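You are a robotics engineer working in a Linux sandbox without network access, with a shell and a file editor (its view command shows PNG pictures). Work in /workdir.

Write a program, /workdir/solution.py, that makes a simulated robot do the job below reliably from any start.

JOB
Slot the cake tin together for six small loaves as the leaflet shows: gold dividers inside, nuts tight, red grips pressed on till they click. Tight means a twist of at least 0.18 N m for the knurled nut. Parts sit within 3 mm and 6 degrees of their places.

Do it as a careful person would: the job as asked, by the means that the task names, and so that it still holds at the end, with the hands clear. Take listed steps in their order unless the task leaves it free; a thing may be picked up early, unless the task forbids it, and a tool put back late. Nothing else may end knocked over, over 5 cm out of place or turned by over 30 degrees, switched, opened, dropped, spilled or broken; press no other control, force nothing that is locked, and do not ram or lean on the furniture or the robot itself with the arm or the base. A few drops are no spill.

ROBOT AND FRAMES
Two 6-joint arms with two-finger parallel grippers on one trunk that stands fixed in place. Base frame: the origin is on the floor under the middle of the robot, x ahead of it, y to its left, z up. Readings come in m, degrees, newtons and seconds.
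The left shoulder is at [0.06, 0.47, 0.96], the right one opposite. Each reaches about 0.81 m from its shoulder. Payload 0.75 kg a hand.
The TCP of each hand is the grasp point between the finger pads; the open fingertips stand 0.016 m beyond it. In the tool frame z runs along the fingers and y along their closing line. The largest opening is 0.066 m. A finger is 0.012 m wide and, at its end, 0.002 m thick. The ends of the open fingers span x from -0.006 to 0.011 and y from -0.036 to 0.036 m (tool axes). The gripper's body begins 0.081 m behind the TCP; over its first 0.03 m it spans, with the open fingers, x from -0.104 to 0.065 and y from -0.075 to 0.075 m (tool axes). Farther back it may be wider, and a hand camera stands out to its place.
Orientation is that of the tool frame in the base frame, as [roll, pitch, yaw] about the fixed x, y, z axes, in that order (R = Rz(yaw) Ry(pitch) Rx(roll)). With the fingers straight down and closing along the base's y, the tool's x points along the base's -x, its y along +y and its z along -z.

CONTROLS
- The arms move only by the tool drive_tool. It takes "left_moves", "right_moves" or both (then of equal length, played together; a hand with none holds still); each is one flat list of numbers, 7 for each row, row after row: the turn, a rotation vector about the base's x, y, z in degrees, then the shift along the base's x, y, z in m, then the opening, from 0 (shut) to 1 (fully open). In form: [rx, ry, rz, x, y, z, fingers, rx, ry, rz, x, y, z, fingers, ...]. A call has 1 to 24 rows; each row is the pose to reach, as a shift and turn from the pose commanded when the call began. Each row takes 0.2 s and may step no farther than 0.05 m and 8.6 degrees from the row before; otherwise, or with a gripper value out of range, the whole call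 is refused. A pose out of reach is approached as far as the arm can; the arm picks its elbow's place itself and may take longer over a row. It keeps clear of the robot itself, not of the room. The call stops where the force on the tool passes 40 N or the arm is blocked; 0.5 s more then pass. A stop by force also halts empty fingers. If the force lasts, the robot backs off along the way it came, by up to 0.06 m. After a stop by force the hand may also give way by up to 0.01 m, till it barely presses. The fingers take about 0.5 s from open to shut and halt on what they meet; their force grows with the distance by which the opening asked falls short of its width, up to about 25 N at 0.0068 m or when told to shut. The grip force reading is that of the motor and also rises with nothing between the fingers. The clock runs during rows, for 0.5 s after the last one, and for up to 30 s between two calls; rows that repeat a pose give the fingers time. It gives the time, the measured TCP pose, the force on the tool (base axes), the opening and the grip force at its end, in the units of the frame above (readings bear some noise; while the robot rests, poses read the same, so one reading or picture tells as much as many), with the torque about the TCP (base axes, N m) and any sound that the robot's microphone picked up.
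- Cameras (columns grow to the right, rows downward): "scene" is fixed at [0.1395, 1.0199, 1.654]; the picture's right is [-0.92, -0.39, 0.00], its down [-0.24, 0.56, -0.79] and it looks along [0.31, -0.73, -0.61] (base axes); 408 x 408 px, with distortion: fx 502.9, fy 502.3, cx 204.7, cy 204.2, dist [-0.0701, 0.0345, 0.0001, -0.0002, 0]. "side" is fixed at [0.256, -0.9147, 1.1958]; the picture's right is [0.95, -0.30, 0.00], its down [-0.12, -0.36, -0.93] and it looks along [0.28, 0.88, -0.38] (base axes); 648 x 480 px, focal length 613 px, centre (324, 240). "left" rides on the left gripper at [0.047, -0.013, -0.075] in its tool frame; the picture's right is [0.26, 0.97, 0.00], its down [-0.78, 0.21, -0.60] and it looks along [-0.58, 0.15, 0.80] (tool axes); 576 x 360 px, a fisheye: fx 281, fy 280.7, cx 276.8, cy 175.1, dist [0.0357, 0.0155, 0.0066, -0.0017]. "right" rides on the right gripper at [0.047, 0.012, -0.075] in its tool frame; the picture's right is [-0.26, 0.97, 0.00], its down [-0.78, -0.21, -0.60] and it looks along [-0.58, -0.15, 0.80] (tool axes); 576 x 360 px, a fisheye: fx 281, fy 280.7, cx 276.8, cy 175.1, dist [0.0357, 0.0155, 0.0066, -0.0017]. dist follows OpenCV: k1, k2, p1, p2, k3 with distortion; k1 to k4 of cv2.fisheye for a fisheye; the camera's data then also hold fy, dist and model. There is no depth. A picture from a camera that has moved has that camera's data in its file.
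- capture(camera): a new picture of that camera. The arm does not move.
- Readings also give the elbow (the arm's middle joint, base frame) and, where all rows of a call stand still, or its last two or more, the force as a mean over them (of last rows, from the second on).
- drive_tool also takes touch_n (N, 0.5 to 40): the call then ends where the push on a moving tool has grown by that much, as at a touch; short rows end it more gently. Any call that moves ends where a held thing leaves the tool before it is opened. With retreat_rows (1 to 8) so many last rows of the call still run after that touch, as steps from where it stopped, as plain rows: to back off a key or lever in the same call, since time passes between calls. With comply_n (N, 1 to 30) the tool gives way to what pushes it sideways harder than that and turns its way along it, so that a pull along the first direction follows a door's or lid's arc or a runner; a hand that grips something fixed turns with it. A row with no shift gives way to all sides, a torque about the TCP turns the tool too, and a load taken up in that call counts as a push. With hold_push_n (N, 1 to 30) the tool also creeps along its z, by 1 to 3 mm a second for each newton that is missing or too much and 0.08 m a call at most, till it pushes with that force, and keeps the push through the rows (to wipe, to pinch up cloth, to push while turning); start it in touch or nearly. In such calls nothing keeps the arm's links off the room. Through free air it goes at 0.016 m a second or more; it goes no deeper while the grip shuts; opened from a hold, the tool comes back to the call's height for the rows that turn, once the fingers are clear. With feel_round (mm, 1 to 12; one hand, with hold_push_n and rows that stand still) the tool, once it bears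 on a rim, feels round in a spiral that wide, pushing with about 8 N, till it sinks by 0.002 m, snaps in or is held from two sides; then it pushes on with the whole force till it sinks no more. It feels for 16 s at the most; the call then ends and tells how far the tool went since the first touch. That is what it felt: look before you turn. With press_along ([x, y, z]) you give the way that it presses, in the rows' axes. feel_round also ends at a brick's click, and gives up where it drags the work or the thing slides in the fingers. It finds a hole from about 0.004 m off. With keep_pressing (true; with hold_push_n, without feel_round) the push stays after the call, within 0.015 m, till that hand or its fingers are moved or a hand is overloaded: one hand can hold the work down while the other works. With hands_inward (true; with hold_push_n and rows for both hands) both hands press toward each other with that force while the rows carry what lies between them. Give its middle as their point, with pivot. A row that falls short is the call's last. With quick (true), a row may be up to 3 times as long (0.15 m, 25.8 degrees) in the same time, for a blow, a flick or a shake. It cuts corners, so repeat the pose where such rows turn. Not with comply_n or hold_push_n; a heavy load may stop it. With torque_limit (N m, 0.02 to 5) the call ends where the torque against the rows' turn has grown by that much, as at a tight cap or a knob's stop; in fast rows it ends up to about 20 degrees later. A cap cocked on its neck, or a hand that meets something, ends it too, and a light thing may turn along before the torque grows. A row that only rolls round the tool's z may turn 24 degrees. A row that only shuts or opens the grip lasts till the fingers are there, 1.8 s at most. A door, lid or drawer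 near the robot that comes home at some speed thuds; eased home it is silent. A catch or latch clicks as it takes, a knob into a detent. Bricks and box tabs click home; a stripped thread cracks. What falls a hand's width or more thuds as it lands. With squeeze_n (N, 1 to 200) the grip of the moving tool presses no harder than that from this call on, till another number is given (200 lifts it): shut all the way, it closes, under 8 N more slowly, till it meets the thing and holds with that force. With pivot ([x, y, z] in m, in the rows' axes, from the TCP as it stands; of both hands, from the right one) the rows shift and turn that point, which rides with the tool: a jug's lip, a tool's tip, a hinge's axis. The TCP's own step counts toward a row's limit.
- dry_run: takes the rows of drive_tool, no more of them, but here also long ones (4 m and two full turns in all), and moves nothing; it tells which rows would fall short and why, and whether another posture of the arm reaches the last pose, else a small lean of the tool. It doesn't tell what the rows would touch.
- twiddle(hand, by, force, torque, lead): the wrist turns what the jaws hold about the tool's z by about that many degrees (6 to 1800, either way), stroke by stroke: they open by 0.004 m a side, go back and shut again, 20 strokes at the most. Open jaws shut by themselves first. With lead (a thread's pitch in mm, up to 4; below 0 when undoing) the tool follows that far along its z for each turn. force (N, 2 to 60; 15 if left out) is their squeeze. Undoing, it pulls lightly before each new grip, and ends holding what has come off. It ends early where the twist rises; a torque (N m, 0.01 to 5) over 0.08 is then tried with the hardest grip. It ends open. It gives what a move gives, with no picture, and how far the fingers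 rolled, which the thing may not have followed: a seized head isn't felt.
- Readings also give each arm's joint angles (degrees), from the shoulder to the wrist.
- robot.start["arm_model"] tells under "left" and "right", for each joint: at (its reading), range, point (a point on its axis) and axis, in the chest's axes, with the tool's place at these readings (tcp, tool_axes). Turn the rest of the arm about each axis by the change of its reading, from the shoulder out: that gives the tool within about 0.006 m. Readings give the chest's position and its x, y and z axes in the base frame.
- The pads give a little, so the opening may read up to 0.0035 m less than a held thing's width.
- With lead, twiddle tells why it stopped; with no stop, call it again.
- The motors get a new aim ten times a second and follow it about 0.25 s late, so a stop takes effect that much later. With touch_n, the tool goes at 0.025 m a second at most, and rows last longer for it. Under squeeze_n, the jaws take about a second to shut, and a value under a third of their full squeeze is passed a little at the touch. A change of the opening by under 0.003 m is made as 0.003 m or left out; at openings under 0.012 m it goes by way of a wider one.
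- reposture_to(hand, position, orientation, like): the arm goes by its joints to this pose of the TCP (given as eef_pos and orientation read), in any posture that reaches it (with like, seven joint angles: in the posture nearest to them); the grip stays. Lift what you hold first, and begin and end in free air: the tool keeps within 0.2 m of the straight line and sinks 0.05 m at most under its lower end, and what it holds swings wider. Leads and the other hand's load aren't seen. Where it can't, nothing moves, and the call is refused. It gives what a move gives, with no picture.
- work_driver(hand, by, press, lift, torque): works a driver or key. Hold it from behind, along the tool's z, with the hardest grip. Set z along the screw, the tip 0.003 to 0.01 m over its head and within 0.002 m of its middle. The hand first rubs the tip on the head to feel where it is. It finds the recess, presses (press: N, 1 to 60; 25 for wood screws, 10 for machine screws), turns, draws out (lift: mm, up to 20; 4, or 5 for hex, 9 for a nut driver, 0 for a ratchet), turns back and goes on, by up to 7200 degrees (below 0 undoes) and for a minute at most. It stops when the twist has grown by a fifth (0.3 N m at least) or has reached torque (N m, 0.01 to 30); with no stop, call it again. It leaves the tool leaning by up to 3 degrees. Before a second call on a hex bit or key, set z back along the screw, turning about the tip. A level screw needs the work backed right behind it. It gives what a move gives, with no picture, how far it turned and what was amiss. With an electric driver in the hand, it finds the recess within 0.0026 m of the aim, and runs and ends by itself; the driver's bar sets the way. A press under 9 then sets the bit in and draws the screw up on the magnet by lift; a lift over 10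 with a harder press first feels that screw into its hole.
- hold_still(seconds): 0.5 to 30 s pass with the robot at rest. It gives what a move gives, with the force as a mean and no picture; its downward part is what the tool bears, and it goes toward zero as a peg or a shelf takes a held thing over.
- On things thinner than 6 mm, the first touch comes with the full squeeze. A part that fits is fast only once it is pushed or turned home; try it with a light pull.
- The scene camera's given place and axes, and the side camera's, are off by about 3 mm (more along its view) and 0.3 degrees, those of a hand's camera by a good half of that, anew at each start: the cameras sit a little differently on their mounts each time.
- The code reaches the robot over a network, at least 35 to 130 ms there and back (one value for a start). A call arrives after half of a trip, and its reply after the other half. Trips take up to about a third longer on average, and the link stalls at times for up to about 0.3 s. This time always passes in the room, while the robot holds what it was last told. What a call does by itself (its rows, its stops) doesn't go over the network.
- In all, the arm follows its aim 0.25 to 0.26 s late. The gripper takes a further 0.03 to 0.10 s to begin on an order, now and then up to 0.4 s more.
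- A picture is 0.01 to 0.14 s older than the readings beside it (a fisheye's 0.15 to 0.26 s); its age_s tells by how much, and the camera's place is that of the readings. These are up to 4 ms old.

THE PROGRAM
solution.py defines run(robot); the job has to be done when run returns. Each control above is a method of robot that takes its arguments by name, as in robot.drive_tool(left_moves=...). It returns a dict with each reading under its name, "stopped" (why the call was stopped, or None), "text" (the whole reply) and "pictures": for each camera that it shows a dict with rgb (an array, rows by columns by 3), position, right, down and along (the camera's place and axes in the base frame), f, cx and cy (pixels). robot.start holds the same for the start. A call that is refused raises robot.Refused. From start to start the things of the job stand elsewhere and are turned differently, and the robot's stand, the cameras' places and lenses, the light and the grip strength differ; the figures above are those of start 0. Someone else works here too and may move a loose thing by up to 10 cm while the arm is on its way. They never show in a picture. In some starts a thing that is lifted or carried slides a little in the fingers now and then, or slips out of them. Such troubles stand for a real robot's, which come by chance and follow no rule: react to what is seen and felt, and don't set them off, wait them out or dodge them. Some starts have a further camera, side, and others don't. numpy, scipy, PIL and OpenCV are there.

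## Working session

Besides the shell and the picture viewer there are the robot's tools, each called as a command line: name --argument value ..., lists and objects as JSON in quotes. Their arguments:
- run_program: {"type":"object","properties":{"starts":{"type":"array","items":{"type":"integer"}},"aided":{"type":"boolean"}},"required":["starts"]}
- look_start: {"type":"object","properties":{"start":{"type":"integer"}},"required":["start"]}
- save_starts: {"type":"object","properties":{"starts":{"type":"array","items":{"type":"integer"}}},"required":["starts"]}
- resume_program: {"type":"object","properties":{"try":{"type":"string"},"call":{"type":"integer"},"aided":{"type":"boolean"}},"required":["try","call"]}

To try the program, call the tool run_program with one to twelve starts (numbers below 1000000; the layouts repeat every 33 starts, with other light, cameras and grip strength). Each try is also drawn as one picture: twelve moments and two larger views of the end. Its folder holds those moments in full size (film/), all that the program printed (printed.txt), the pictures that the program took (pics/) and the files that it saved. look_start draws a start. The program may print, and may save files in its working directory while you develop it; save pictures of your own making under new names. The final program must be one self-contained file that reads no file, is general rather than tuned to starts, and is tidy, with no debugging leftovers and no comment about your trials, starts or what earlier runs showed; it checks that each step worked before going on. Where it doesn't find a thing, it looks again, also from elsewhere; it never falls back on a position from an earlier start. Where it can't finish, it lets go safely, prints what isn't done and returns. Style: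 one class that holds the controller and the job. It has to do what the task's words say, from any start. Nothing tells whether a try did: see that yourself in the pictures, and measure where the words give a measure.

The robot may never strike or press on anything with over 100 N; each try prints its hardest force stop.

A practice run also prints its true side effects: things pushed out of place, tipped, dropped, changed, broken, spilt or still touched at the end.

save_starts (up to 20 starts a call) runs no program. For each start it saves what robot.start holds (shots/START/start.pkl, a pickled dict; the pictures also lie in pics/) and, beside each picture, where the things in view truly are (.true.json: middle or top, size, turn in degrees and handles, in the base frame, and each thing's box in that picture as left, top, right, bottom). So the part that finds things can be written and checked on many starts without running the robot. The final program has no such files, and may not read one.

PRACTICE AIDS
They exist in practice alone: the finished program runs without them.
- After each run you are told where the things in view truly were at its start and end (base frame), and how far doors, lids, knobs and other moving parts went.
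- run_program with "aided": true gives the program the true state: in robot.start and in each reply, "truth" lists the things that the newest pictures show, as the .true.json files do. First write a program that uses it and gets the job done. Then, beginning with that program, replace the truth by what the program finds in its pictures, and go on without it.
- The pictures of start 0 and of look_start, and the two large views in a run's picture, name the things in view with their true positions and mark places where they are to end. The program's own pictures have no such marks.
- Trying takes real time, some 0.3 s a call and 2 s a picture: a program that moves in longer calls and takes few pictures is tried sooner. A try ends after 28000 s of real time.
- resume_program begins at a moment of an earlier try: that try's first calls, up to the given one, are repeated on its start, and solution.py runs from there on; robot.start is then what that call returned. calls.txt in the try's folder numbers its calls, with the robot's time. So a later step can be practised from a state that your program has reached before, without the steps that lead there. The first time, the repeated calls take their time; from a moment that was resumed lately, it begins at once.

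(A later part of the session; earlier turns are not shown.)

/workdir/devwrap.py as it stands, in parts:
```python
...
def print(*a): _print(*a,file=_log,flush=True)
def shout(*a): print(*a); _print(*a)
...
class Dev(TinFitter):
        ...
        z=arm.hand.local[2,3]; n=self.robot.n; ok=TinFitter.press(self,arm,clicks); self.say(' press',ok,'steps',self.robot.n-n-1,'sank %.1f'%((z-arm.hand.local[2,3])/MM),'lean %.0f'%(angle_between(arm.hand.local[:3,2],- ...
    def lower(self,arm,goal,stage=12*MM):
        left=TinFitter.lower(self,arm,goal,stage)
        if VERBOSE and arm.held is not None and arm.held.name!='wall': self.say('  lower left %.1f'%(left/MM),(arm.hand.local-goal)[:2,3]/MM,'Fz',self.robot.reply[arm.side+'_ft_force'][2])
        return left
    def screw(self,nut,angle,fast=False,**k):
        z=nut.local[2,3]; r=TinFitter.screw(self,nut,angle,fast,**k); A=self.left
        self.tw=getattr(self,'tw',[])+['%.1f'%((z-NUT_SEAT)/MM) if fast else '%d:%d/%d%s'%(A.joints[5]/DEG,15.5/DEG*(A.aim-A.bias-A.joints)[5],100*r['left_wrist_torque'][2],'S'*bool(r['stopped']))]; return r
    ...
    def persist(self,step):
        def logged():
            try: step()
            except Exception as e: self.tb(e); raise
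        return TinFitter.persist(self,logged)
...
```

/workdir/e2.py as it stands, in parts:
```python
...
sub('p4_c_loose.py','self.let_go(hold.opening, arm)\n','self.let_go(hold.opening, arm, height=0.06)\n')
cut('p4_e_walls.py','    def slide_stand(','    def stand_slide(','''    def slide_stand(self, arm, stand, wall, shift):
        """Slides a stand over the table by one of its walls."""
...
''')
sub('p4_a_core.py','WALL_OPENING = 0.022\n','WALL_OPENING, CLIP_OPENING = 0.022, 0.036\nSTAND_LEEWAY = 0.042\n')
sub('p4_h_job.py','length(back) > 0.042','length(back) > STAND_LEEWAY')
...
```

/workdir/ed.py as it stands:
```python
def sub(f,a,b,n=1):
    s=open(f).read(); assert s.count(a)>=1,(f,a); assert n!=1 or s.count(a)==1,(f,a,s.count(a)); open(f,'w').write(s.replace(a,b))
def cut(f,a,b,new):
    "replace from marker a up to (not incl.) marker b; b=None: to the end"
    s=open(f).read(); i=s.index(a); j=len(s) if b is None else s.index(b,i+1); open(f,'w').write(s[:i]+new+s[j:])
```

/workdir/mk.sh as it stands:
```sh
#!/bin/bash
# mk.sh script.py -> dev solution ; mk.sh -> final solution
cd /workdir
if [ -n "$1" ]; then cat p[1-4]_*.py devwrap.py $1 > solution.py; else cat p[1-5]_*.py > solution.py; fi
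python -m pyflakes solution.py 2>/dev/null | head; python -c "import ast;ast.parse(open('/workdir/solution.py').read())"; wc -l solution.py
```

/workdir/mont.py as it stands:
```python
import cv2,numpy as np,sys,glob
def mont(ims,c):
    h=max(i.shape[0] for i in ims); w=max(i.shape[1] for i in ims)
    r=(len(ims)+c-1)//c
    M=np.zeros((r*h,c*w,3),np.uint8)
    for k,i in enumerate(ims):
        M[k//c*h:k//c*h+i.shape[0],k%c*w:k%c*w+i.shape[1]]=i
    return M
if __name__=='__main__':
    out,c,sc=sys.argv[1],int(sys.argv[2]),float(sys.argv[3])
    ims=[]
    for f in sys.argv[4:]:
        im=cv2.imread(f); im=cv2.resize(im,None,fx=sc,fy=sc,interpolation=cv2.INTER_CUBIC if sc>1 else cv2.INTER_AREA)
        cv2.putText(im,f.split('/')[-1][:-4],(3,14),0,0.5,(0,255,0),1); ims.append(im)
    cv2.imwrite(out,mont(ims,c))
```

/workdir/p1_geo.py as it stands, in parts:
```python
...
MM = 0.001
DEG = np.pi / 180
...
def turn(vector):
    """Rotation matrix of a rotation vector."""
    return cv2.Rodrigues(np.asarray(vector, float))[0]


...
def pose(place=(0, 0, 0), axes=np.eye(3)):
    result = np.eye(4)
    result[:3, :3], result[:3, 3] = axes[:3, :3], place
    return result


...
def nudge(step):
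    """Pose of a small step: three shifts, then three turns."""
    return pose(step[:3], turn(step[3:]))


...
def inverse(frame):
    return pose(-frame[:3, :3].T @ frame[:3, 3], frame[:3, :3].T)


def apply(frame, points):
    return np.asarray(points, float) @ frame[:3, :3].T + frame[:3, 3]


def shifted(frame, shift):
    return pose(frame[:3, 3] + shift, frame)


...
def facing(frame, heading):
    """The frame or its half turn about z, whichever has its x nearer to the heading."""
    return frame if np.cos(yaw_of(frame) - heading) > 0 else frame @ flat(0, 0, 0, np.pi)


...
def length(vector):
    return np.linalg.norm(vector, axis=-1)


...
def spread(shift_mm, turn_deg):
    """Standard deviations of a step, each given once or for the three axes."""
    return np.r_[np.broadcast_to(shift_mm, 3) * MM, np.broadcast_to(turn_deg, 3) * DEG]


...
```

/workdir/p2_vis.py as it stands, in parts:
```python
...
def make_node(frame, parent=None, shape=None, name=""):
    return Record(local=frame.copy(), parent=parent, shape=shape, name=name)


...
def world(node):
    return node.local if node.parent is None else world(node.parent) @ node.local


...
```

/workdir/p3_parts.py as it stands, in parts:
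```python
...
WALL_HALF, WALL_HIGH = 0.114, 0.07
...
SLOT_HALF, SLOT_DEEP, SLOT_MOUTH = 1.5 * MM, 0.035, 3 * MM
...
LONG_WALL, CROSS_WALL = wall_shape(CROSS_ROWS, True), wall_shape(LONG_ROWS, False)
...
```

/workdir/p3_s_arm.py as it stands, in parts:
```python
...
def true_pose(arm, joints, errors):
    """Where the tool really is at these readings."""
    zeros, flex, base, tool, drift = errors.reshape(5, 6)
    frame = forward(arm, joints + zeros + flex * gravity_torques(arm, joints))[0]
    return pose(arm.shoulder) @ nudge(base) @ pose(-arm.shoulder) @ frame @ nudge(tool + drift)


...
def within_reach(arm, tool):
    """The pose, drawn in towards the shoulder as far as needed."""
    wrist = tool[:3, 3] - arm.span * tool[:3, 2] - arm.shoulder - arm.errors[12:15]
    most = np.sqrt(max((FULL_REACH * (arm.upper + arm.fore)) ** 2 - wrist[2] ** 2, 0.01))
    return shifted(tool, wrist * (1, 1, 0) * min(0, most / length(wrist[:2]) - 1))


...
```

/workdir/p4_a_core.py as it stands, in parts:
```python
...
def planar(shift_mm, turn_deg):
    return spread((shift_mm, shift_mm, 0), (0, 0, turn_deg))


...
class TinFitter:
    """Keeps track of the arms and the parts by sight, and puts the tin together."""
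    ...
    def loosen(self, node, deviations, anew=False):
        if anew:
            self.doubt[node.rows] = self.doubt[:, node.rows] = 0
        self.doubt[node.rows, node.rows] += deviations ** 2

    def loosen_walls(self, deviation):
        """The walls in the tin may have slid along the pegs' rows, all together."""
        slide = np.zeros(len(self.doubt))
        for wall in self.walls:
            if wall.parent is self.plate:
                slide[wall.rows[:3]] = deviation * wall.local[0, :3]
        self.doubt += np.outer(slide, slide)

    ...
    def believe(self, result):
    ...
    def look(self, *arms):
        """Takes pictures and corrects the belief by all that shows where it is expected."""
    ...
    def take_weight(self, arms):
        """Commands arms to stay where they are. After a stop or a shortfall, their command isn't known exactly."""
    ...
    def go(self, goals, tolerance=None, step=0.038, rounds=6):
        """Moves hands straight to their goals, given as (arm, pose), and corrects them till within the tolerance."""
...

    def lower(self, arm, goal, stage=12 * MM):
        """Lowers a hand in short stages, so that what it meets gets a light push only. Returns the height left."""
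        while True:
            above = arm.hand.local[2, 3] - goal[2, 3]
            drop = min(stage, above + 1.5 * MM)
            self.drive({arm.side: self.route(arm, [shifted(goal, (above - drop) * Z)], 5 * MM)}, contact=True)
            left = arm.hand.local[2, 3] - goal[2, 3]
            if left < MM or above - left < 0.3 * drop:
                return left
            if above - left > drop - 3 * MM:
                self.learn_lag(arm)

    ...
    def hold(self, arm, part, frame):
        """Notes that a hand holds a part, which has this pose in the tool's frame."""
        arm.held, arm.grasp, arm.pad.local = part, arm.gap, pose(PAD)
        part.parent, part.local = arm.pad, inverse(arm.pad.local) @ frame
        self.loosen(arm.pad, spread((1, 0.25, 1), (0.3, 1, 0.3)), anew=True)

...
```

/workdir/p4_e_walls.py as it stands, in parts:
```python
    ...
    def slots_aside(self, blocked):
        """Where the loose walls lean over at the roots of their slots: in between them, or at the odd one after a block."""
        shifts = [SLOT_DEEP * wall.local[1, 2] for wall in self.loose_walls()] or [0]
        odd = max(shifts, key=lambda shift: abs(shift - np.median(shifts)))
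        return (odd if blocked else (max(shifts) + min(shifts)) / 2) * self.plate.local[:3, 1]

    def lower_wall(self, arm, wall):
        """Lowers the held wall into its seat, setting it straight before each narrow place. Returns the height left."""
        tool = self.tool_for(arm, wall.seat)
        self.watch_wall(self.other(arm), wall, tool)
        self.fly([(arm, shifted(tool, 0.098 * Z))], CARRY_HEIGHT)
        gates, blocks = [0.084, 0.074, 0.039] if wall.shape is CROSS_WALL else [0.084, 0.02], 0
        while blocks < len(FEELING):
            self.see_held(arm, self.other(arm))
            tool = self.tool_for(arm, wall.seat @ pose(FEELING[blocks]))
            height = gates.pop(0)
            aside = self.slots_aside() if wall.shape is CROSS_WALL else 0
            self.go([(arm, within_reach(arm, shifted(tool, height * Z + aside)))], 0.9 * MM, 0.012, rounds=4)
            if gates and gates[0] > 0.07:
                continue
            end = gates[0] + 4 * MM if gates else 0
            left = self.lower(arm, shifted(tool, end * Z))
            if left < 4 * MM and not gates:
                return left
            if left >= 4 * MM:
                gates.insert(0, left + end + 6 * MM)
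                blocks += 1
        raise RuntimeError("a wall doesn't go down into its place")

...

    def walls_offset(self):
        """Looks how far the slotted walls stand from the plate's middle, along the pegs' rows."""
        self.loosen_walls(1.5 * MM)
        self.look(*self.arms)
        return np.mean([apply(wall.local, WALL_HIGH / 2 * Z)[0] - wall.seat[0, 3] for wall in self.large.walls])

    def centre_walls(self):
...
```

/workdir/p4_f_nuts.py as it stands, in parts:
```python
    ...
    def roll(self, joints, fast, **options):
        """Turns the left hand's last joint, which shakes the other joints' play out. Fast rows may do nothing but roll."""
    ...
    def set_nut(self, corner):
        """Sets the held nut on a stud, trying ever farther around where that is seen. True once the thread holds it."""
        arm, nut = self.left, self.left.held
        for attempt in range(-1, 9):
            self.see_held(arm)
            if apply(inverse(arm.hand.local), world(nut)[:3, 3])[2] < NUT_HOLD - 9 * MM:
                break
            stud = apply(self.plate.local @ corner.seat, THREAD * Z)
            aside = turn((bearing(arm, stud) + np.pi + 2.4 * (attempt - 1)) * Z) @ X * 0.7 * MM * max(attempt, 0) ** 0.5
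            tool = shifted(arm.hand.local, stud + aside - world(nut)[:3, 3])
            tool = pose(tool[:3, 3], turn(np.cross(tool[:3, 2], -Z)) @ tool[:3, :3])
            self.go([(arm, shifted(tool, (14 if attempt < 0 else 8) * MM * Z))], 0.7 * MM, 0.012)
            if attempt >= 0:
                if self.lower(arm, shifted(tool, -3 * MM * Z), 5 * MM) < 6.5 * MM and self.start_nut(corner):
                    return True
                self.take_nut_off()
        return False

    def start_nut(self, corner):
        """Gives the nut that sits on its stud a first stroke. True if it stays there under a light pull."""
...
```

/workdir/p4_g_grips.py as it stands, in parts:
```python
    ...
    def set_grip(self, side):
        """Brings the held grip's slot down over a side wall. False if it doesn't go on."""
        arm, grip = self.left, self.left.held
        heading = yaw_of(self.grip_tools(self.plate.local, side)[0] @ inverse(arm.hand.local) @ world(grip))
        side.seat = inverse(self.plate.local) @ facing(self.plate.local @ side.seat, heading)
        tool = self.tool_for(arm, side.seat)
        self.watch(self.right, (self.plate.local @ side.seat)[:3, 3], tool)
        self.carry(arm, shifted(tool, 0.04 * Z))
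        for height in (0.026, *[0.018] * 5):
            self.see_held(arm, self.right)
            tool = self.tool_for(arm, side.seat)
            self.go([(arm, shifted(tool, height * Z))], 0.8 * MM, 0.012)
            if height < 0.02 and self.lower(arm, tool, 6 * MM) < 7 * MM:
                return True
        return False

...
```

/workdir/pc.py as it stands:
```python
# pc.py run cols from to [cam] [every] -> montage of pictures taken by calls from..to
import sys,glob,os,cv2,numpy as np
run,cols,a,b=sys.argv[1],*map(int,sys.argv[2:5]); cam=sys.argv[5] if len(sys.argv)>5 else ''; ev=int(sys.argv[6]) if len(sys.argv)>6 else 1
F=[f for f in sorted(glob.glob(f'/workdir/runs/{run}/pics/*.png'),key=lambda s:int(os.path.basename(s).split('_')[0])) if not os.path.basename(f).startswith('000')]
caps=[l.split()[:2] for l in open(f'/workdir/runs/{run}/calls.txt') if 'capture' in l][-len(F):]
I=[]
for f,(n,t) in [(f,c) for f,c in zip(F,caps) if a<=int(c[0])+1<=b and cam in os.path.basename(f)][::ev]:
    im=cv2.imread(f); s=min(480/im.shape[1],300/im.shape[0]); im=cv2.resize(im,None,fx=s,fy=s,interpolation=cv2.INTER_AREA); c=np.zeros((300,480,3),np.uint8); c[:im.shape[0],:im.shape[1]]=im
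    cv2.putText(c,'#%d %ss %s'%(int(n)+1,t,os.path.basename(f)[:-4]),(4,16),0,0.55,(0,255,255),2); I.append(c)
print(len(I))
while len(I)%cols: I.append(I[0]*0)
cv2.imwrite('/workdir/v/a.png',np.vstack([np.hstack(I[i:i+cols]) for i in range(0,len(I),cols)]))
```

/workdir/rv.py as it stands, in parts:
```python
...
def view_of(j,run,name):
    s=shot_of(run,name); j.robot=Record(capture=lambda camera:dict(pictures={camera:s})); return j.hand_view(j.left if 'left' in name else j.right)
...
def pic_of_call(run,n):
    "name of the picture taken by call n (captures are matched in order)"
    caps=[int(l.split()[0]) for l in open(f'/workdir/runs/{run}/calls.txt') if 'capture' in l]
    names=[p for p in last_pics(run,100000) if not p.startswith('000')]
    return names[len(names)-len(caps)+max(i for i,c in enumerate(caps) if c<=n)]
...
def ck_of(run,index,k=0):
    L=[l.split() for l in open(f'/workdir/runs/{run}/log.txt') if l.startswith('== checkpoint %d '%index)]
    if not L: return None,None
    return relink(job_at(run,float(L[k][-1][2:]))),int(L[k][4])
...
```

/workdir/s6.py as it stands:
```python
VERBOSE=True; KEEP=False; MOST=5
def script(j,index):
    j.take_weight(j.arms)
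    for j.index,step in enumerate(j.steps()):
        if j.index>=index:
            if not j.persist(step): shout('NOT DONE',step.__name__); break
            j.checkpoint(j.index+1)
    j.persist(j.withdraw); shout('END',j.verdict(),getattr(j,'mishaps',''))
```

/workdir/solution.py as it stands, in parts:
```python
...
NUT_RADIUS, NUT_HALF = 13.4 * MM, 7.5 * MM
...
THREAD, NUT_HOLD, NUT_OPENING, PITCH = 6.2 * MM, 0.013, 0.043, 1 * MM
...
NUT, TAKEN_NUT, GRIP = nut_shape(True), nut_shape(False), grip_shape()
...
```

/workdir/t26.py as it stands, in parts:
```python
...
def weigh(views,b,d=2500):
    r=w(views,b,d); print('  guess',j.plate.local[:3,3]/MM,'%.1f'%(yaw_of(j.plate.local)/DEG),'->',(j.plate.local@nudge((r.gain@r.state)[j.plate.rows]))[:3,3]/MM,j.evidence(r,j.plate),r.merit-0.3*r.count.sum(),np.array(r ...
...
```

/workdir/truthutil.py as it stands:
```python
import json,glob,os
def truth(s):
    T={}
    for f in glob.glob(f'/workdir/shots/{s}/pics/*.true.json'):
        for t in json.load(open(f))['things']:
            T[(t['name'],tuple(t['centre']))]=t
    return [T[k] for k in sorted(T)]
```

```bash
cd /workdir; python - <<'E'
from ed import sub,cut
f='p4_e_walls.py'
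sub(f,'''            aside = self.slots_aside() if wall.shape is CROSS_WALL else 0
            self.go([(arm, within_reach(arm, shifted(tool, height * Z + aside)))], 0.9 * MM, 0.012, rounds=4)
''','''            way = Z + self.slots_aside(blocks % 2) / max(height, SLOT_DEEP) * (wall.shape is CROSS_WALL)
            self.go([(arm, within_reach(arm, shifted(tool, height * way)))], 0.9 * MM, 0.012, rounds=4)
''')
sub(f,'''            left = self.lower(arm, shifted(tool, end * Z))
''','''            left = self.lower(arm, shifted(tool, end * way), way=way)
''')
sub(f,'''    def walls_offset(self):
        """Looks how far the slotted walls stand from the plate's middle, along the pegs' rows."""
        self.loosen_walls(1.5 * MM)
        self.look(*self.arms)
        return np.mean([apply(wall.local, WALL_HIGH / 2 * Z)[0] - wall.seat[0, 3] for wall in self.large.walls])
''','''    def walls_shift(self):
        """How far the slotted walls are believed to stand from the plate's middle, along the pegs' rows."""
        return np.mean([apply(wall.local, WALL_HIGH / 2 * Z)[0] - wall.seat[0, 3] for wall in self.large.walls])

    def walls_offset(self):
        """Looks how far the slotted walls have slid."""
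        self.loosen_walls(1.5 * MM)
        self.look(*self.arms)
        return self.walls_shift()
''')
f='p4_a_core.py'
sub(f,'''    def lower(self, arm, goal, stage=12 * MM):''','''    def lower(self, arm, goal, stage=12 * MM, way=Z):''')
sub(f,'''[shifted(goal, (above - drop) * Z)], 5 * MM)''','''[shifted(goal, (above - drop) * way)], 5 * MM)''')
f='p4_g_grips.py'
sub(f,'''        side.seat = inverse(self.plate.local) @ facing(self.plate.local @ side.seat, heading)
''','''        side.seat = inverse(self.plate.local) @ facing(self.plate.local @ side.seat, heading)
        side.seat[0, 3] = self.walls_shift() / 2
''')
sub('devwrap.py','''    def lower(self,arm,goal,stage=12*MM):
        left=TinFitter.lower(self,arm,goal,stage)''','''    def lower(self,arm,goal,stage=12*MM,way=Z):
        left=TinFitter.lower(self,arm,goal,stage,way)''')
sub('devwrap.py','''    def screw(self,nut,angle,fast=False,**k):
        z=nut.local[2,3]; r=''','''    def roll(self,joints,fast,**k):
        r=TinFitter.roll(self,joints,fast,**k); A=self.left
        if A.opening>0: self.tw=getattr(self,'tw',[])+['(%+.0f)'%((A.hand.local-true_pose(A,joints,A.errors))[2,3]/MM)]
        return r
    def screw(self,nut,angle,fast=False,**k):
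        z=nut.local[2,3]; r=''')
E
grep -n "def grip_seat" -A4 p3_q_loose.py; grep -n "verdict" -A3 devwrap.py | head; cat > s9.py <<'E'
VERBOSE=True; KEEP=False; MOST=3
def script(j,index):
    j.take_weight(j.arms); j.index=index
    j.persist(j.end_walls); shout('END',getattr(j,'mishaps',''))
E
./mk.sh s9.py
```

```text
43:def grip_seat(row):
44-    """The place of a grip on the plate."""
45-    return pose((0, row, WALL_FOOT + WALL_HIGH - GRIP_ROOT))
46-
47-
110:    def verdict(self):
111-        T={}
112-        for cam in ['scene','left','right']: self.robot.capture(camera=cam); T.update({(t['name'],*np.round(t['centre'],3)):t for t in self.robot.truth})
113-        T=list(T.values()); P=[t for t in T if 'plate' in t['name']][0]; out=[]
2942 solution.py
```

resume_program --try "062_start86" --call 203 --aided true

```text
start 86: the program ran to its end; ended at 395 s after 92 calls; force stops 0; side effects: none; picture: runs/063_start86/film.png
truly, at the start (base frame, m): tin floor plate middle [0.55, -0.018, 0.782], turned -91.0 degrees; side wall middle [0.567, 0.274, 0.783], turned -88.0 degrees; side wall middle [0.677, 0.277, 0.783], turned -88.0 degrees; middle divider middle [0.622, 0.275, 0.783], turned -88.0 degrees; end wall middle [0.543, -0.23, 0.783], turned -3.0 degrees; end wall middle [0.537, -0.35, 0.783], turned -3.0 degrees; cross divider middle [0.54, -0.29, 0.783], turned -3.0 degrees; cross divider middle [0.535, -0.41, 0.783], turned -3.0 degrees; knurled nut middle [0.459, 0.333, 0.755], turned -3.0 degrees; knurled nut middle [0.379, 0.321, 0.753], turned 113.0 degrees; knurled nut middle [0.428, 0.237, 0.755], turned -88.0 degrees; knurled nut middle [0.423, 0.189, 0.755], turned 8.0 degrees; tin grip middle [0.426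, 0.459, 0.748], turned -41.0 degrees; tin grip middle [0.482, 0.222, 0.756], turned 105.0 degrees; small wall stand middle [0.547, 0.273, 0.754], turned -88.0 degrees; large wall stand middle [0.539, -0.32, 0.754], turned -93.0 degrees
truly, at the end (base frame, m): tin floor plate middle [0.397, -0.042, 0.782], turned -46.0 degrees; side wall middle [0.332, -0.104, 0.779], turned -46.0 degrees; side wall middle [0.462, 0.02, 0.779], turned -46.0 degrees; middle divider middle [0.397, -0.042, 0.779], turned -46.0 degrees; end wall middle [0.46, -0.107, 0.779], turned 44.0 degrees; end wall middle [0.334, 0.023, 0.779], turned 44.0 degrees; cross divider middle [0.539, -0.328, 0.783], turned -2.0 degrees; cross divider middle [0.535, -0.446, 0.783], turned -2.0 degrees; knurled nut middle [0.422, 0.334, 0.755], turned -3.0 degrees; knurled nut middle [0.478, 0.347, 0.755], turned 100.0 degrees; knurled nut middle [0.391, 0.238, 0.755], turned -88.0 degrees; knurled nut middle [0.386, 0.19, 0.755], turned 8.0 degrees; tin grip middle [0.426, 0.459, 0.748], turned -41.0 degrees; tin grip middle [0.445, 0.224, 0.756], turned 105.0 degrees; small wall stand middle [0.509, 0.275, 0.754], turned -88.0 degrees; large wall stand middle [0.538, -0.357, 0.754], turned -92.0 degrees
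END []
```

```bash
cd /workdir; cat runs/063_start86/log.txt | cut -c1-200; cat > s9.py <<'E'
VERBOSE=True; KEEP=False; MOST=3
def script(j,index):
    j.take_weight(j.arms); j.index=index
    j.persist(j.nuts); shout('END',getattr(j,'mishaps',''))
E
./mk.sh s9.py
```

```text
 343s #247 lowered left -0.8 in 27 calls seat err 0.0 [ 0.4 -0.6 -0.6 -0.2 -0.1 -0. ] t0 []
 395s #295 lowered left -0.7 in 28 calls seat err 0.0 [-0.6  0.9 -0.5  0.2 -0.1 -0.2] t0 []
END []
end calls 295 t 394.6
2942 solution.py
```

resume_program --try "062_start43" --call 546 --aided true

```text
start 43: the program ran to its end; ended at 1498 s after 599 calls; force stops 0; side effects: none; picture: runs/064_start43/film.png
truly, at the start (base frame, m): tin floor plate middle [0.523, 0.029, 0.782], turned -83.0 degrees; side wall middle [0.565, 0.33, 0.783], turned -90.0 degrees; side wall middle [0.675, 0.33, 0.783], turned -90.0 degrees; middle divider middle [0.62, 0.33, 0.783], turned -90.0 degrees; end wall middle [0.534, -0.176, 0.783], turned -3.0 degrees; end wall middle [0.527, -0.296, 0.783], turned -3.0 degrees; cross divider middle [0.53, -0.236, 0.783], turned -3.0 degrees; cross divider middle [0.524, -0.356, 0.783], turned -3.0 degrees; knurled nut middle [0.498, 0.401, 0.755], turned 109.0 degrees; knurled nut middle [0.486, 0.353, 0.755], turned 13.0 degrees; knurled nut middle [0.441, 0.287, 0.755], turned 79.0 degrees; knurled nut middle [0.375, 0.206, 0.752], turned -127.0 degrees; tin grip middle [0.386, 0.494, 0.748], turned 33.0 degrees; tin grip middle [0.388, 0.293, 0.756], turned -43.0 degrees; small wall stand middle [0.545, 0.33, 0.754], turned -90.0 degrees
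truly, at the end (base frame, m): tin floor plate middle [0.45, 0.053, 0.782], turned 170.0 degrees; side wall middle [0.467, 0.142, 0.779], turned 170.0 degrees; side wall middle [0.435, -0.036, 0.779], turned 170.0 degrees; middle divider middle [0.451, 0.053, 0.779], turned 170.0 degrees; end wall middle [0.362, 0.069, 0.779], turned -100.0 degrees; end wall middle [0.539, 0.037, 0.779], turned -100.0 degrees; cross divider middle [0.421, 0.058, 0.779], turned -100.0 degrees; cross divider middle [0.48, 0.048, 0.779], turned -100.0 degrees; knurled nut middle [0.336, -0.026, 0.821], turned 141.0 degrees; knurled nut middle [0.371, 0.167, 0.821], turned 50.0 degrees; knurled nut middle [0.565, 0.132, 0.821], turned 164.0 degrees; knurled nut middle [0.53, -0.062, 0.821], turned 131.0 degrees; tin grip middle [0.386, 0.494, 0.748], turned 33.0 degrees; tin grip middle [0.349, 0.298, 0.756], turned -43.0 degrees; large wall stand middle [0.528, -0.307, 0.754], turned -92.0 degrees; cake tin leaflet middle [0.839, 0.101, 0.873], turned -88.0 degrees
END ["1127:the tin hasn't stayed still"]
```

```bash
cd /workdir; ls runs | tail -3; cut -c1-260 runs/064_start43/log.txt
```

```text
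062_start86
063_start86
064_start43
 691s #550  offset -0.3 grid [-0.1 -0.1  0.2] max 0.9
 738s #575 turned [445.1  51.6] 3 off [ 3.3 -2.3] -3.2 [-0.7 -3.7 -0. ] y-0.4 t0 ['-', '-', '-', '318@821']
 782s #611   lower left 7.9 [1.2 0.1] Fz 11.3
 794s #624   lower left 7.8 [ 0.9 -2.2] Fz 10.3
 806s #636   lower left 8.0 [0.5 0.2] Fz 13.8
 817s #648   lower left 7.8 [0.6 0.3] Fz 9.8
 830s #662   lower left 3.7 [-0.3  0. ] Fz 10.7
 837s #667   started True [1.4 0.1] gap 0.9 up 1.6 n828
 929s #712    (-10) 6.1 (+1) 5.3 (+1) 4.5 (+3) 3.7 (+0) 2.9 (-4) -157:7/3 -72:5/2 11:5/-1 95:4/6 159:3/-20S 161:25/22 | z 1.1 twist 0.02 walk [-0.5  0.7 -0.5] gap 24.0
 938s #718    (-0) -156:0/-5 | z 1.3 twist 0.00 walk [-0.2  0.1 -0. ] gap 24.3
 951s #731    (-3) -156:8/4 -153:4/-19S -148:30/25 -146:31/26 -143:30/31 | z 1.3 twist 0.25 walk [-1.2  0.8  0.4] gap 24.0
 955s #737 nut True ['354@821', '-', '-', '319@821'] [-1.2 -2.8 -0. ] y0.1 t0 grid [0.7 0.3 0.2] max 1.3
== checkpoint 6 call 738 t=957
 996s #771   lower left 5.7 [ 0.3 -1.3] Fz 16.2
1002s #776   started False [3.7 1.1] gap 2.2 up 8.6 n834
1016s #788   lower left 10.2 [ 1.6 -1.6] Fz 9.8
1027s #799   lower left 9.0 [ 2.1 -2. ] Fz 14.6
1037s #809   lower left 8.9 [ 0.8 -0.8] Fz 14.7
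1049s #822   lower left 8.9 [0.1 0.1] Fz 16.6
1062s #835   lower left 8.5 [ 0.9 -1.6] Fz 14.7
1075s #849   lower left 5.4 [-0.4 -2.6] Fz 11.4
1082s #854   started True [0.4 0.1] gap 0.5 up 0.8 n827
   [stop] 1122s row 14 (right hand): the held thing left the tool; the commanded
1128s #878 !! RuntimeError nuts:2737/fit_nut_on:2911/fit_nut_on:2501/screw_down:2477/regrip:2428
Trouble: the tin hasn't stayed still
1141s #886 recovered [-0.9 -3.4 -0. ] y-0.0 t0
== checkpoint 6 call 887 t=1142
1199s #926    (-4) 5.5 (+1) 4.5 (+0) 3.5 (-0) 3.2 (-2) 2.2 (-2) -156:1/9 -150:7/10 -143:-5/2 | z 1.3 twist 0.07 walk [0.5 0.2 0.4] gap 24.0
1224s #938    (-2) -156:2/3 -72:2/0 11:4/6 95:0/5 163:-1/5 | z 0.4 twist 0.02 walk [-2.2 -1.2 -0.4] gap 25.8
1242s #954    (+1) -156:6/9 -150:4/9 -144:23/19 -140:13/11 -133:15/16 -128:20/22 -126:28/20 -123:36/25 -120:35/28 | z 0.3 twist 0.24 walk [0.5 2.2 0.3] gap 25.8
1247s #960 nut True ['354@821', '240@821', '-', '321@821'] [-1.4 -3.6 -0. ] y0.1 t0 grid [ 0.7 -0.3  0.2] max 1.3
== checkpoint 6 call 961 t=1248
1276s #981 turned [445.1  54.1] -8 off [ 4.2 -7.5] -1.3 [-1.7 -2.4 -0. ] y-0.2 t0 ['354@821', '240@821', '-', '321@821']
1324s #1019   lower left 3.3 [-0.4  1.4] Fz 2.7
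1331s #1024   started False [5.3 4.9] gap 1.0 up 4.5 n832
1344s #1035   lower left 7.4 [-0.3 -0.4] Fz 0.9
1356s #1048   lower left 7.7 [ 1.8 -1.4] Fz 12.4
1369s #1061   lower left 8.1 [0.5 1.1] Fz 6.4
1381s #1074   lower left 3.7 [0.7 1.9] Fz 3.1
1388s #1079   started True [2.1 0.3] gap 1.0 up 1.9 n829
1492s #1138    (-6) 6.3 (+4) 5.5 (-2) 4.8 (+0) 3.8 (+0) 3.0 (-1) 2.1 (+1) -156:4/2 -145:3/-21S -140:28/28 -138:34/30 | z 1.1 twist 0.27 walk [-1.1  1.9  0.6] gap 24.0
1496s #1144 nut True ['354@821', '240@821', '331@821', '321@821'] [-1.  -3.4 -0. ] y-0.4 t0 grid [0.7 0.1 0.2] max 1.3
== checkpoint 6 call 1145 t=1498
END ["1127:the tin hasn't stayed still"]
end calls 1145 t 1497.9
```

```bash
cd /workdir; ls runs/064_start43/pics | sed -n 1,6p; ls runs/064_start43/pics | wc -l; python pc.py 064_start43 3 755 860 left; sed -n 14,42p p3_q_loose.py
```

```text
1016_left.json
1016_left.png
1017_right.json
1017_right.png
1021_left.json
1021_left.png
148
11
    """A nut around its middle, with the face that shows towards z: seen from afar on the wood, or from close by."""
    if on_wood:
        rim, hole = ring(NUT_HALF * Z, NUT_RADIUS, 0, 28), ring(NUT_HALF * Z, 2.9 * MM, 0, 10, trust=0.7)
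        rim[:, 13] = 1
    else:
        face = (NUT_HALF - MM) * Z
        rim, hole = ring(face, 13.1 * MM, 0, 28, trust=0.6), ring(face, 3.25 * MM, 0, 16, trust=1.5)
    core = np.array([0.68 * NUT_RADIUS, 0.68 * NUT_RADIUS, rim[0, 2]])
    shape = make_shape([rim, hole], [(-core, core)])
    shape.points = np.vstack([rim[:, :3], rim[::2, :3] * (1, 1, -1)])
    return shape


def grip_shape():
    """A grip around its middle, along x, with its slot open towards -z."""
    x, y, z = GRIP_HALF
    lines = box_edges(-GRIP_HALF + 0.2 * MM, GRIP_HALF - 0.2 * MM, spacing=2.5 * MM)
    boxes = [((-x, -y, GRIP_ROOT), (x, y, z))]
    for side in (-1, 1):
        lines.append(line((-x, side * y, GRIP_ROOT), (x, side * y, GRIP_ROOT), np.zeros(3), trust=1.5,
                          strip=0.6 * MM * Z, spacing=2.5 * MM))
        lines.append(line((-x, side * 2.7 * MM, -z), (x, side * 2.7 * MM, -z), np.zeros(3), spacing=2.5 * MM))
        boxes.append(np.sort([(-x, side * MM, -z), (x, side * y, GRIP_ROOT)], 0))
    return make_shape(lines, boxes)


NUT, TAKEN_NUT, GRIP = nut_shape(True), nut_shape(False), grip_shape()
```

View /workdir/v/a.png

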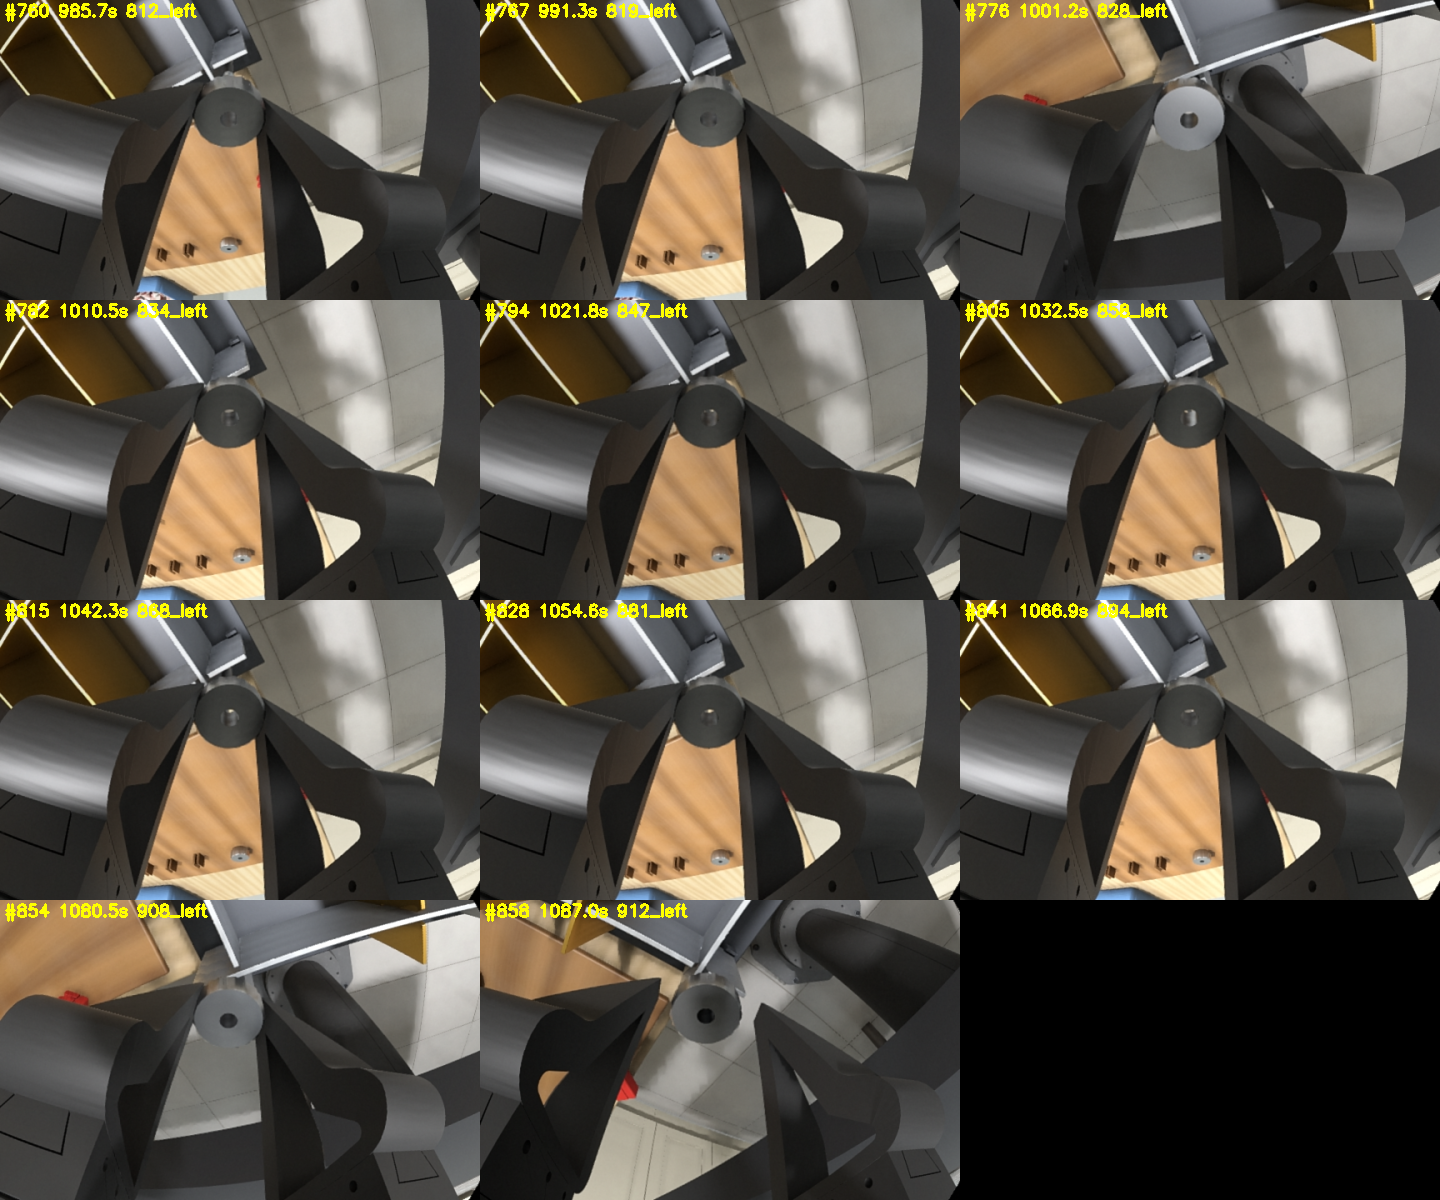

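```bash
cd /workdir; cat > t28.py <<'E'
from rv import *
np.set_printoptions(precision=1,suppress=True)
run,k=sys.argv[1],int(sys.argv[2]); a,b=map(int,sys.argv[3:5])
j,n=ck_of(run,6,k); A=j.left; A.gap=0.025; j.loose=[]
nut=make_node(np.eye(4),None,TAKEN_NUT,'nut')
j.hold(A,nut,pose((MM,0,NUT_HOLD-2*MM),turn(np.pi*X)))
caps=[int(l.split()[0]) for l in open(f'/workdir/runs/{run}/calls.txt') if 'capture' in l]
first=True
for c in caps:
    if a<=c<=b and 'left' in (name:=pic_of_call(run,c)):
        v=view_of(j,run,name)
        j.loosen(A.pad,spread((3,0.25,3),(0.3,12,0.3)),anew=True)
        r=j.weigh([v],[nut],4000); A.pad.local=A.pad.local@nudge((r.gain@r.state)[A.pad.rows])
        j.loosen(j.plate,planar(6 if first else 1.5,2 if first else .5)); first=False
        r2=j.weigh([v],j.bodies,4000); j.believe(r2)
        N=inverse(A.hand.local)@world(nut); cr=min(j.corners,key=lambda c:length((j.plate.local@c.seat-world(nut))[:3,3]))
        S=apply(inverse(A.hand.local)@j.plate.local@cr.seat,THREAD*Z)
        print(c,'nut',N[:3,3]/MM,'tilt %.1f'%(np.arcsin(N[0,2])/DEG),'fit %.2f %.2f'%(r.total,r2.total),'stud',S/MM,'tool lean',A.hand.local[2,:2]/DEG,'q6 %.0f'%(A.joints[5]/DEG))
E
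python t28.py 064_start43 0 755 856; python t28.py 064_start43 2 1005 1080
```

```text
759 nut [ 0.7 -0.1  9.5] tilt 2.1 fit 0.59 0.61 stud [ 0.9  0.1 36.9] tool lean [0.1 0.2] q6 -104
766 nut [ 1.1 -0.1  8.9] tilt 1.2 fit 0.72 0.61 stud [ 2.2  0.9 22.1] tool lean [-0.1  0.1] q6 -104
775 nut [ 1.3 -0.1  6.9] tilt 7.1 fit 0.82 0.64 stud [ 0.4 -0.1 13.9] tool lean [0.1 0. ] q6 162
781 nut [ 1.8 -0.2  7.7] tilt 7.4 fit 0.59 0.57 stud [-3.9  2.5 21.5] tool lean [ 0.2 -0.2] q6 -100
793 nut [ 1.  -0.2  8.7] tilt 9.6 fit 0.57 0.59 stud [ 3.3 -0.  20.5] tool lean [ 0.2 -0.2] q6 -100
804 nut [ 1.  -0.2  8.7] tilt 8.8 fit 0.58 0.58 stud [ 0.9  2.7 22.7] tool lean [ 0.2 -0.1] q6 -100
814 nut [ 1.4 -0.1  8.1] tilt 7.9 fit 0.60 0.59 stud [ 1.6 -1.1 20.5] tool lean [0.1 0. ] q6 -100
827 nut [ 0.7 -0.2  9. ] tilt 9.7 fit 0.56 0.58 stud [-1.  -1.  16.4] tool lean [ 0.2 -0. ] q6 -100
840 nut [ 1.2 -0.2  8.3] tilt 8.6 fit 0.52 0.59 stud [-1.1  0.9 18.4] tool lean [ 0.4 -0.3] q6 -100
853 nut [ 1.3 -0.2  8. ] tilt -1.8 fit 0.85 0.62 stud [ 0.7 -0.4  8. ] tool lean [-1.  -0.5] q6 163
1011 nut [-0.4 -0.1  8.9] tilt 1.4 fit 0.79 0.23 stud [ -1.9 -13.2  24. ] tool lean [-0.2 -0.4] q6 -105
1023 nut [-0.6 -0.2  9.2] tilt 0.9 fit 0.86 0.14 stud [19.3  1.  13.2] tool lean [-0.9 -0.3] q6 163
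1029 nut [ 0.  -0.1  8.9] tilt -0.1 fit 0.88 0.23 stud [ -1.1 -21.8  16.3] tool lean [0.  0.1] q6 -100
1040 nut [ 0.2 -0.1  8.6] tilt -0.6 fit 0.75 0.24 stud [ -3.3 -17.9  34.8] tool lean [ 0.1 -0.7] q6 -100
1053 nut [ 0.3 -0.2  8.5] tilt -0.5 fit 0.88 0.24 stud [  0.1 -21.1  16. ] tool lean [0.  0.1] q6 -100
1066 nut [ 0.4 -0.2  8.3] tilt -0.7 fit 0.73 0.23 stud [  1.8 -22.3  28. ] tool lean [ 0.  -0.1] q6 -100
1078 nut [ 0.2 -0.2  8.8] tilt -1.3 fit 0.89 0.18 stud [24.7  5.8 10.9] tool lean [-0.8 -0.1] q6 163
```

```bash
cd /workdir; python - <<'E'
from ed import sub,cut
f='p4_f_nuts.py'
sub(f,'''            stud = apply(self.plate.local @ corner.seat, THREAD * Z)
''','''            stud, bias = apply(self.plate.local @ corner.seat, (THREAD - NUT_HALF) * Z), arm.bias
''')
sub(f,'''stud + aside - world(nut)[:3, 3])
''','''stud + aside - apply(world(nut), -NUT_HALF * Z))
''')
sub(f,'''                if self.lower(arm, shifted(tool, -3 * MM * Z), 5 * MM) < 6.5 * MM and self.start_nut(corner):
                    return True
''','''                started = self.lower(arm, shifted(tool, -3 * MM * Z), 5 * MM) < 6.5 * MM and self.start_nut(corner)
                arm.bias = bias
                if started:
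                    return True
''')
E
grep -n "def set_nut" -A22 p4_f_nuts.py; ./mk.sh s6.py; python sim.py 0 13 2>&1 | tail -5
```

```text
63:    def set_nut(self, corner):
64-        """Sets the held nut on a stud, trying ever farther around where that is seen. True once the thread holds it."""
65-        arm, nut = self.left, self.left.held
66-        for attempt in range(-1, 9):
67-            self.see_held(arm)
68-            if apply(inverse(arm.hand.local), world(nut)[:3, 3])[2] < NUT_HOLD - 9 * MM:
69-                break
70-            stud, bias = apply(self.plate.local @ corner.seat, (THREAD - NUT_HALF) * Z), arm.bias
71-            aside = turn((bearing(arm, stud) + np.pi + 2.4 * (attempt - 1)) * Z) @ X * 0.7 * MM * max(attempt, 0) ** 0.5
72-            tool = shifted(arm.hand.local, stud + aside - apply(world(nut), -NUT_HALF * Z))
73-            tool = pose(tool[:3, 3], turn(np.cross(tool[:3, 2], -Z)) @ tool[:3, :3])
74-            self.go([(arm, shifted(tool, (14 if attempt < 0 else 8) * MM * Z))], 0.7 * MM, 0.012)
75-            if attempt >= 0:
76-                started = self.lower(arm, shifted(tool, -3 * MM * Z), 5 * MM) < 6.5 * MM and self.start_nut(corner)
77-                arm.bias = bias
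78-                if started:
79-                    return True
80-                self.take_nut_off()
81-        return False
82-
83-    def start_nut(self, corner):
84-        """Gives the nut that sits on its stud a first stroke. True if it stays there under a light pull."""
85-        arm = self.left
2948 solution.py
0 cpu39 t756 n476 move_nut h810 move_grip h810 roll91 slide_l37 turn15/15 slide_s50 l(-14,24,0.9) l(-14,32,0.5) slide_s17 l(1,32,0.4) r(-18,0,0.0) r(-18,0,0.0) r(-18,0,0.0) r(-18,0,0.0) h810 nut0.1 turn9/9 h810 nut0.1 turn15/17n h810 nut0.1 turn16/19n h810 nut0.1 h855 press(32,0.3) turn11/11nn move_grip h810 roll6 h810 press(32,0.3) {}
13 cpu31 t837 n526 move_grip h810 roll90 slide_l37 turn14/14 slide_s100 l(-14,40,1.0) l(-14,40,1.0) slide_s67 l(-44,40,1.1) r(-18,0,0.1) r(-18,0,0.0) r(-18,0,0.0) r(-18,0,0.0) turn7/7 h810 nut0.4 turn17/17 h810 nut0.6 turn14/14 h825 nut0.4 turn14/17nn turn5/5n move_nut h810 h810 nut0.6 turn16/16nn h810 press(32,0.4) turn18/31nn turn14/14nn move_grip h810 roll6 h810 press(32,0.4) {}
```

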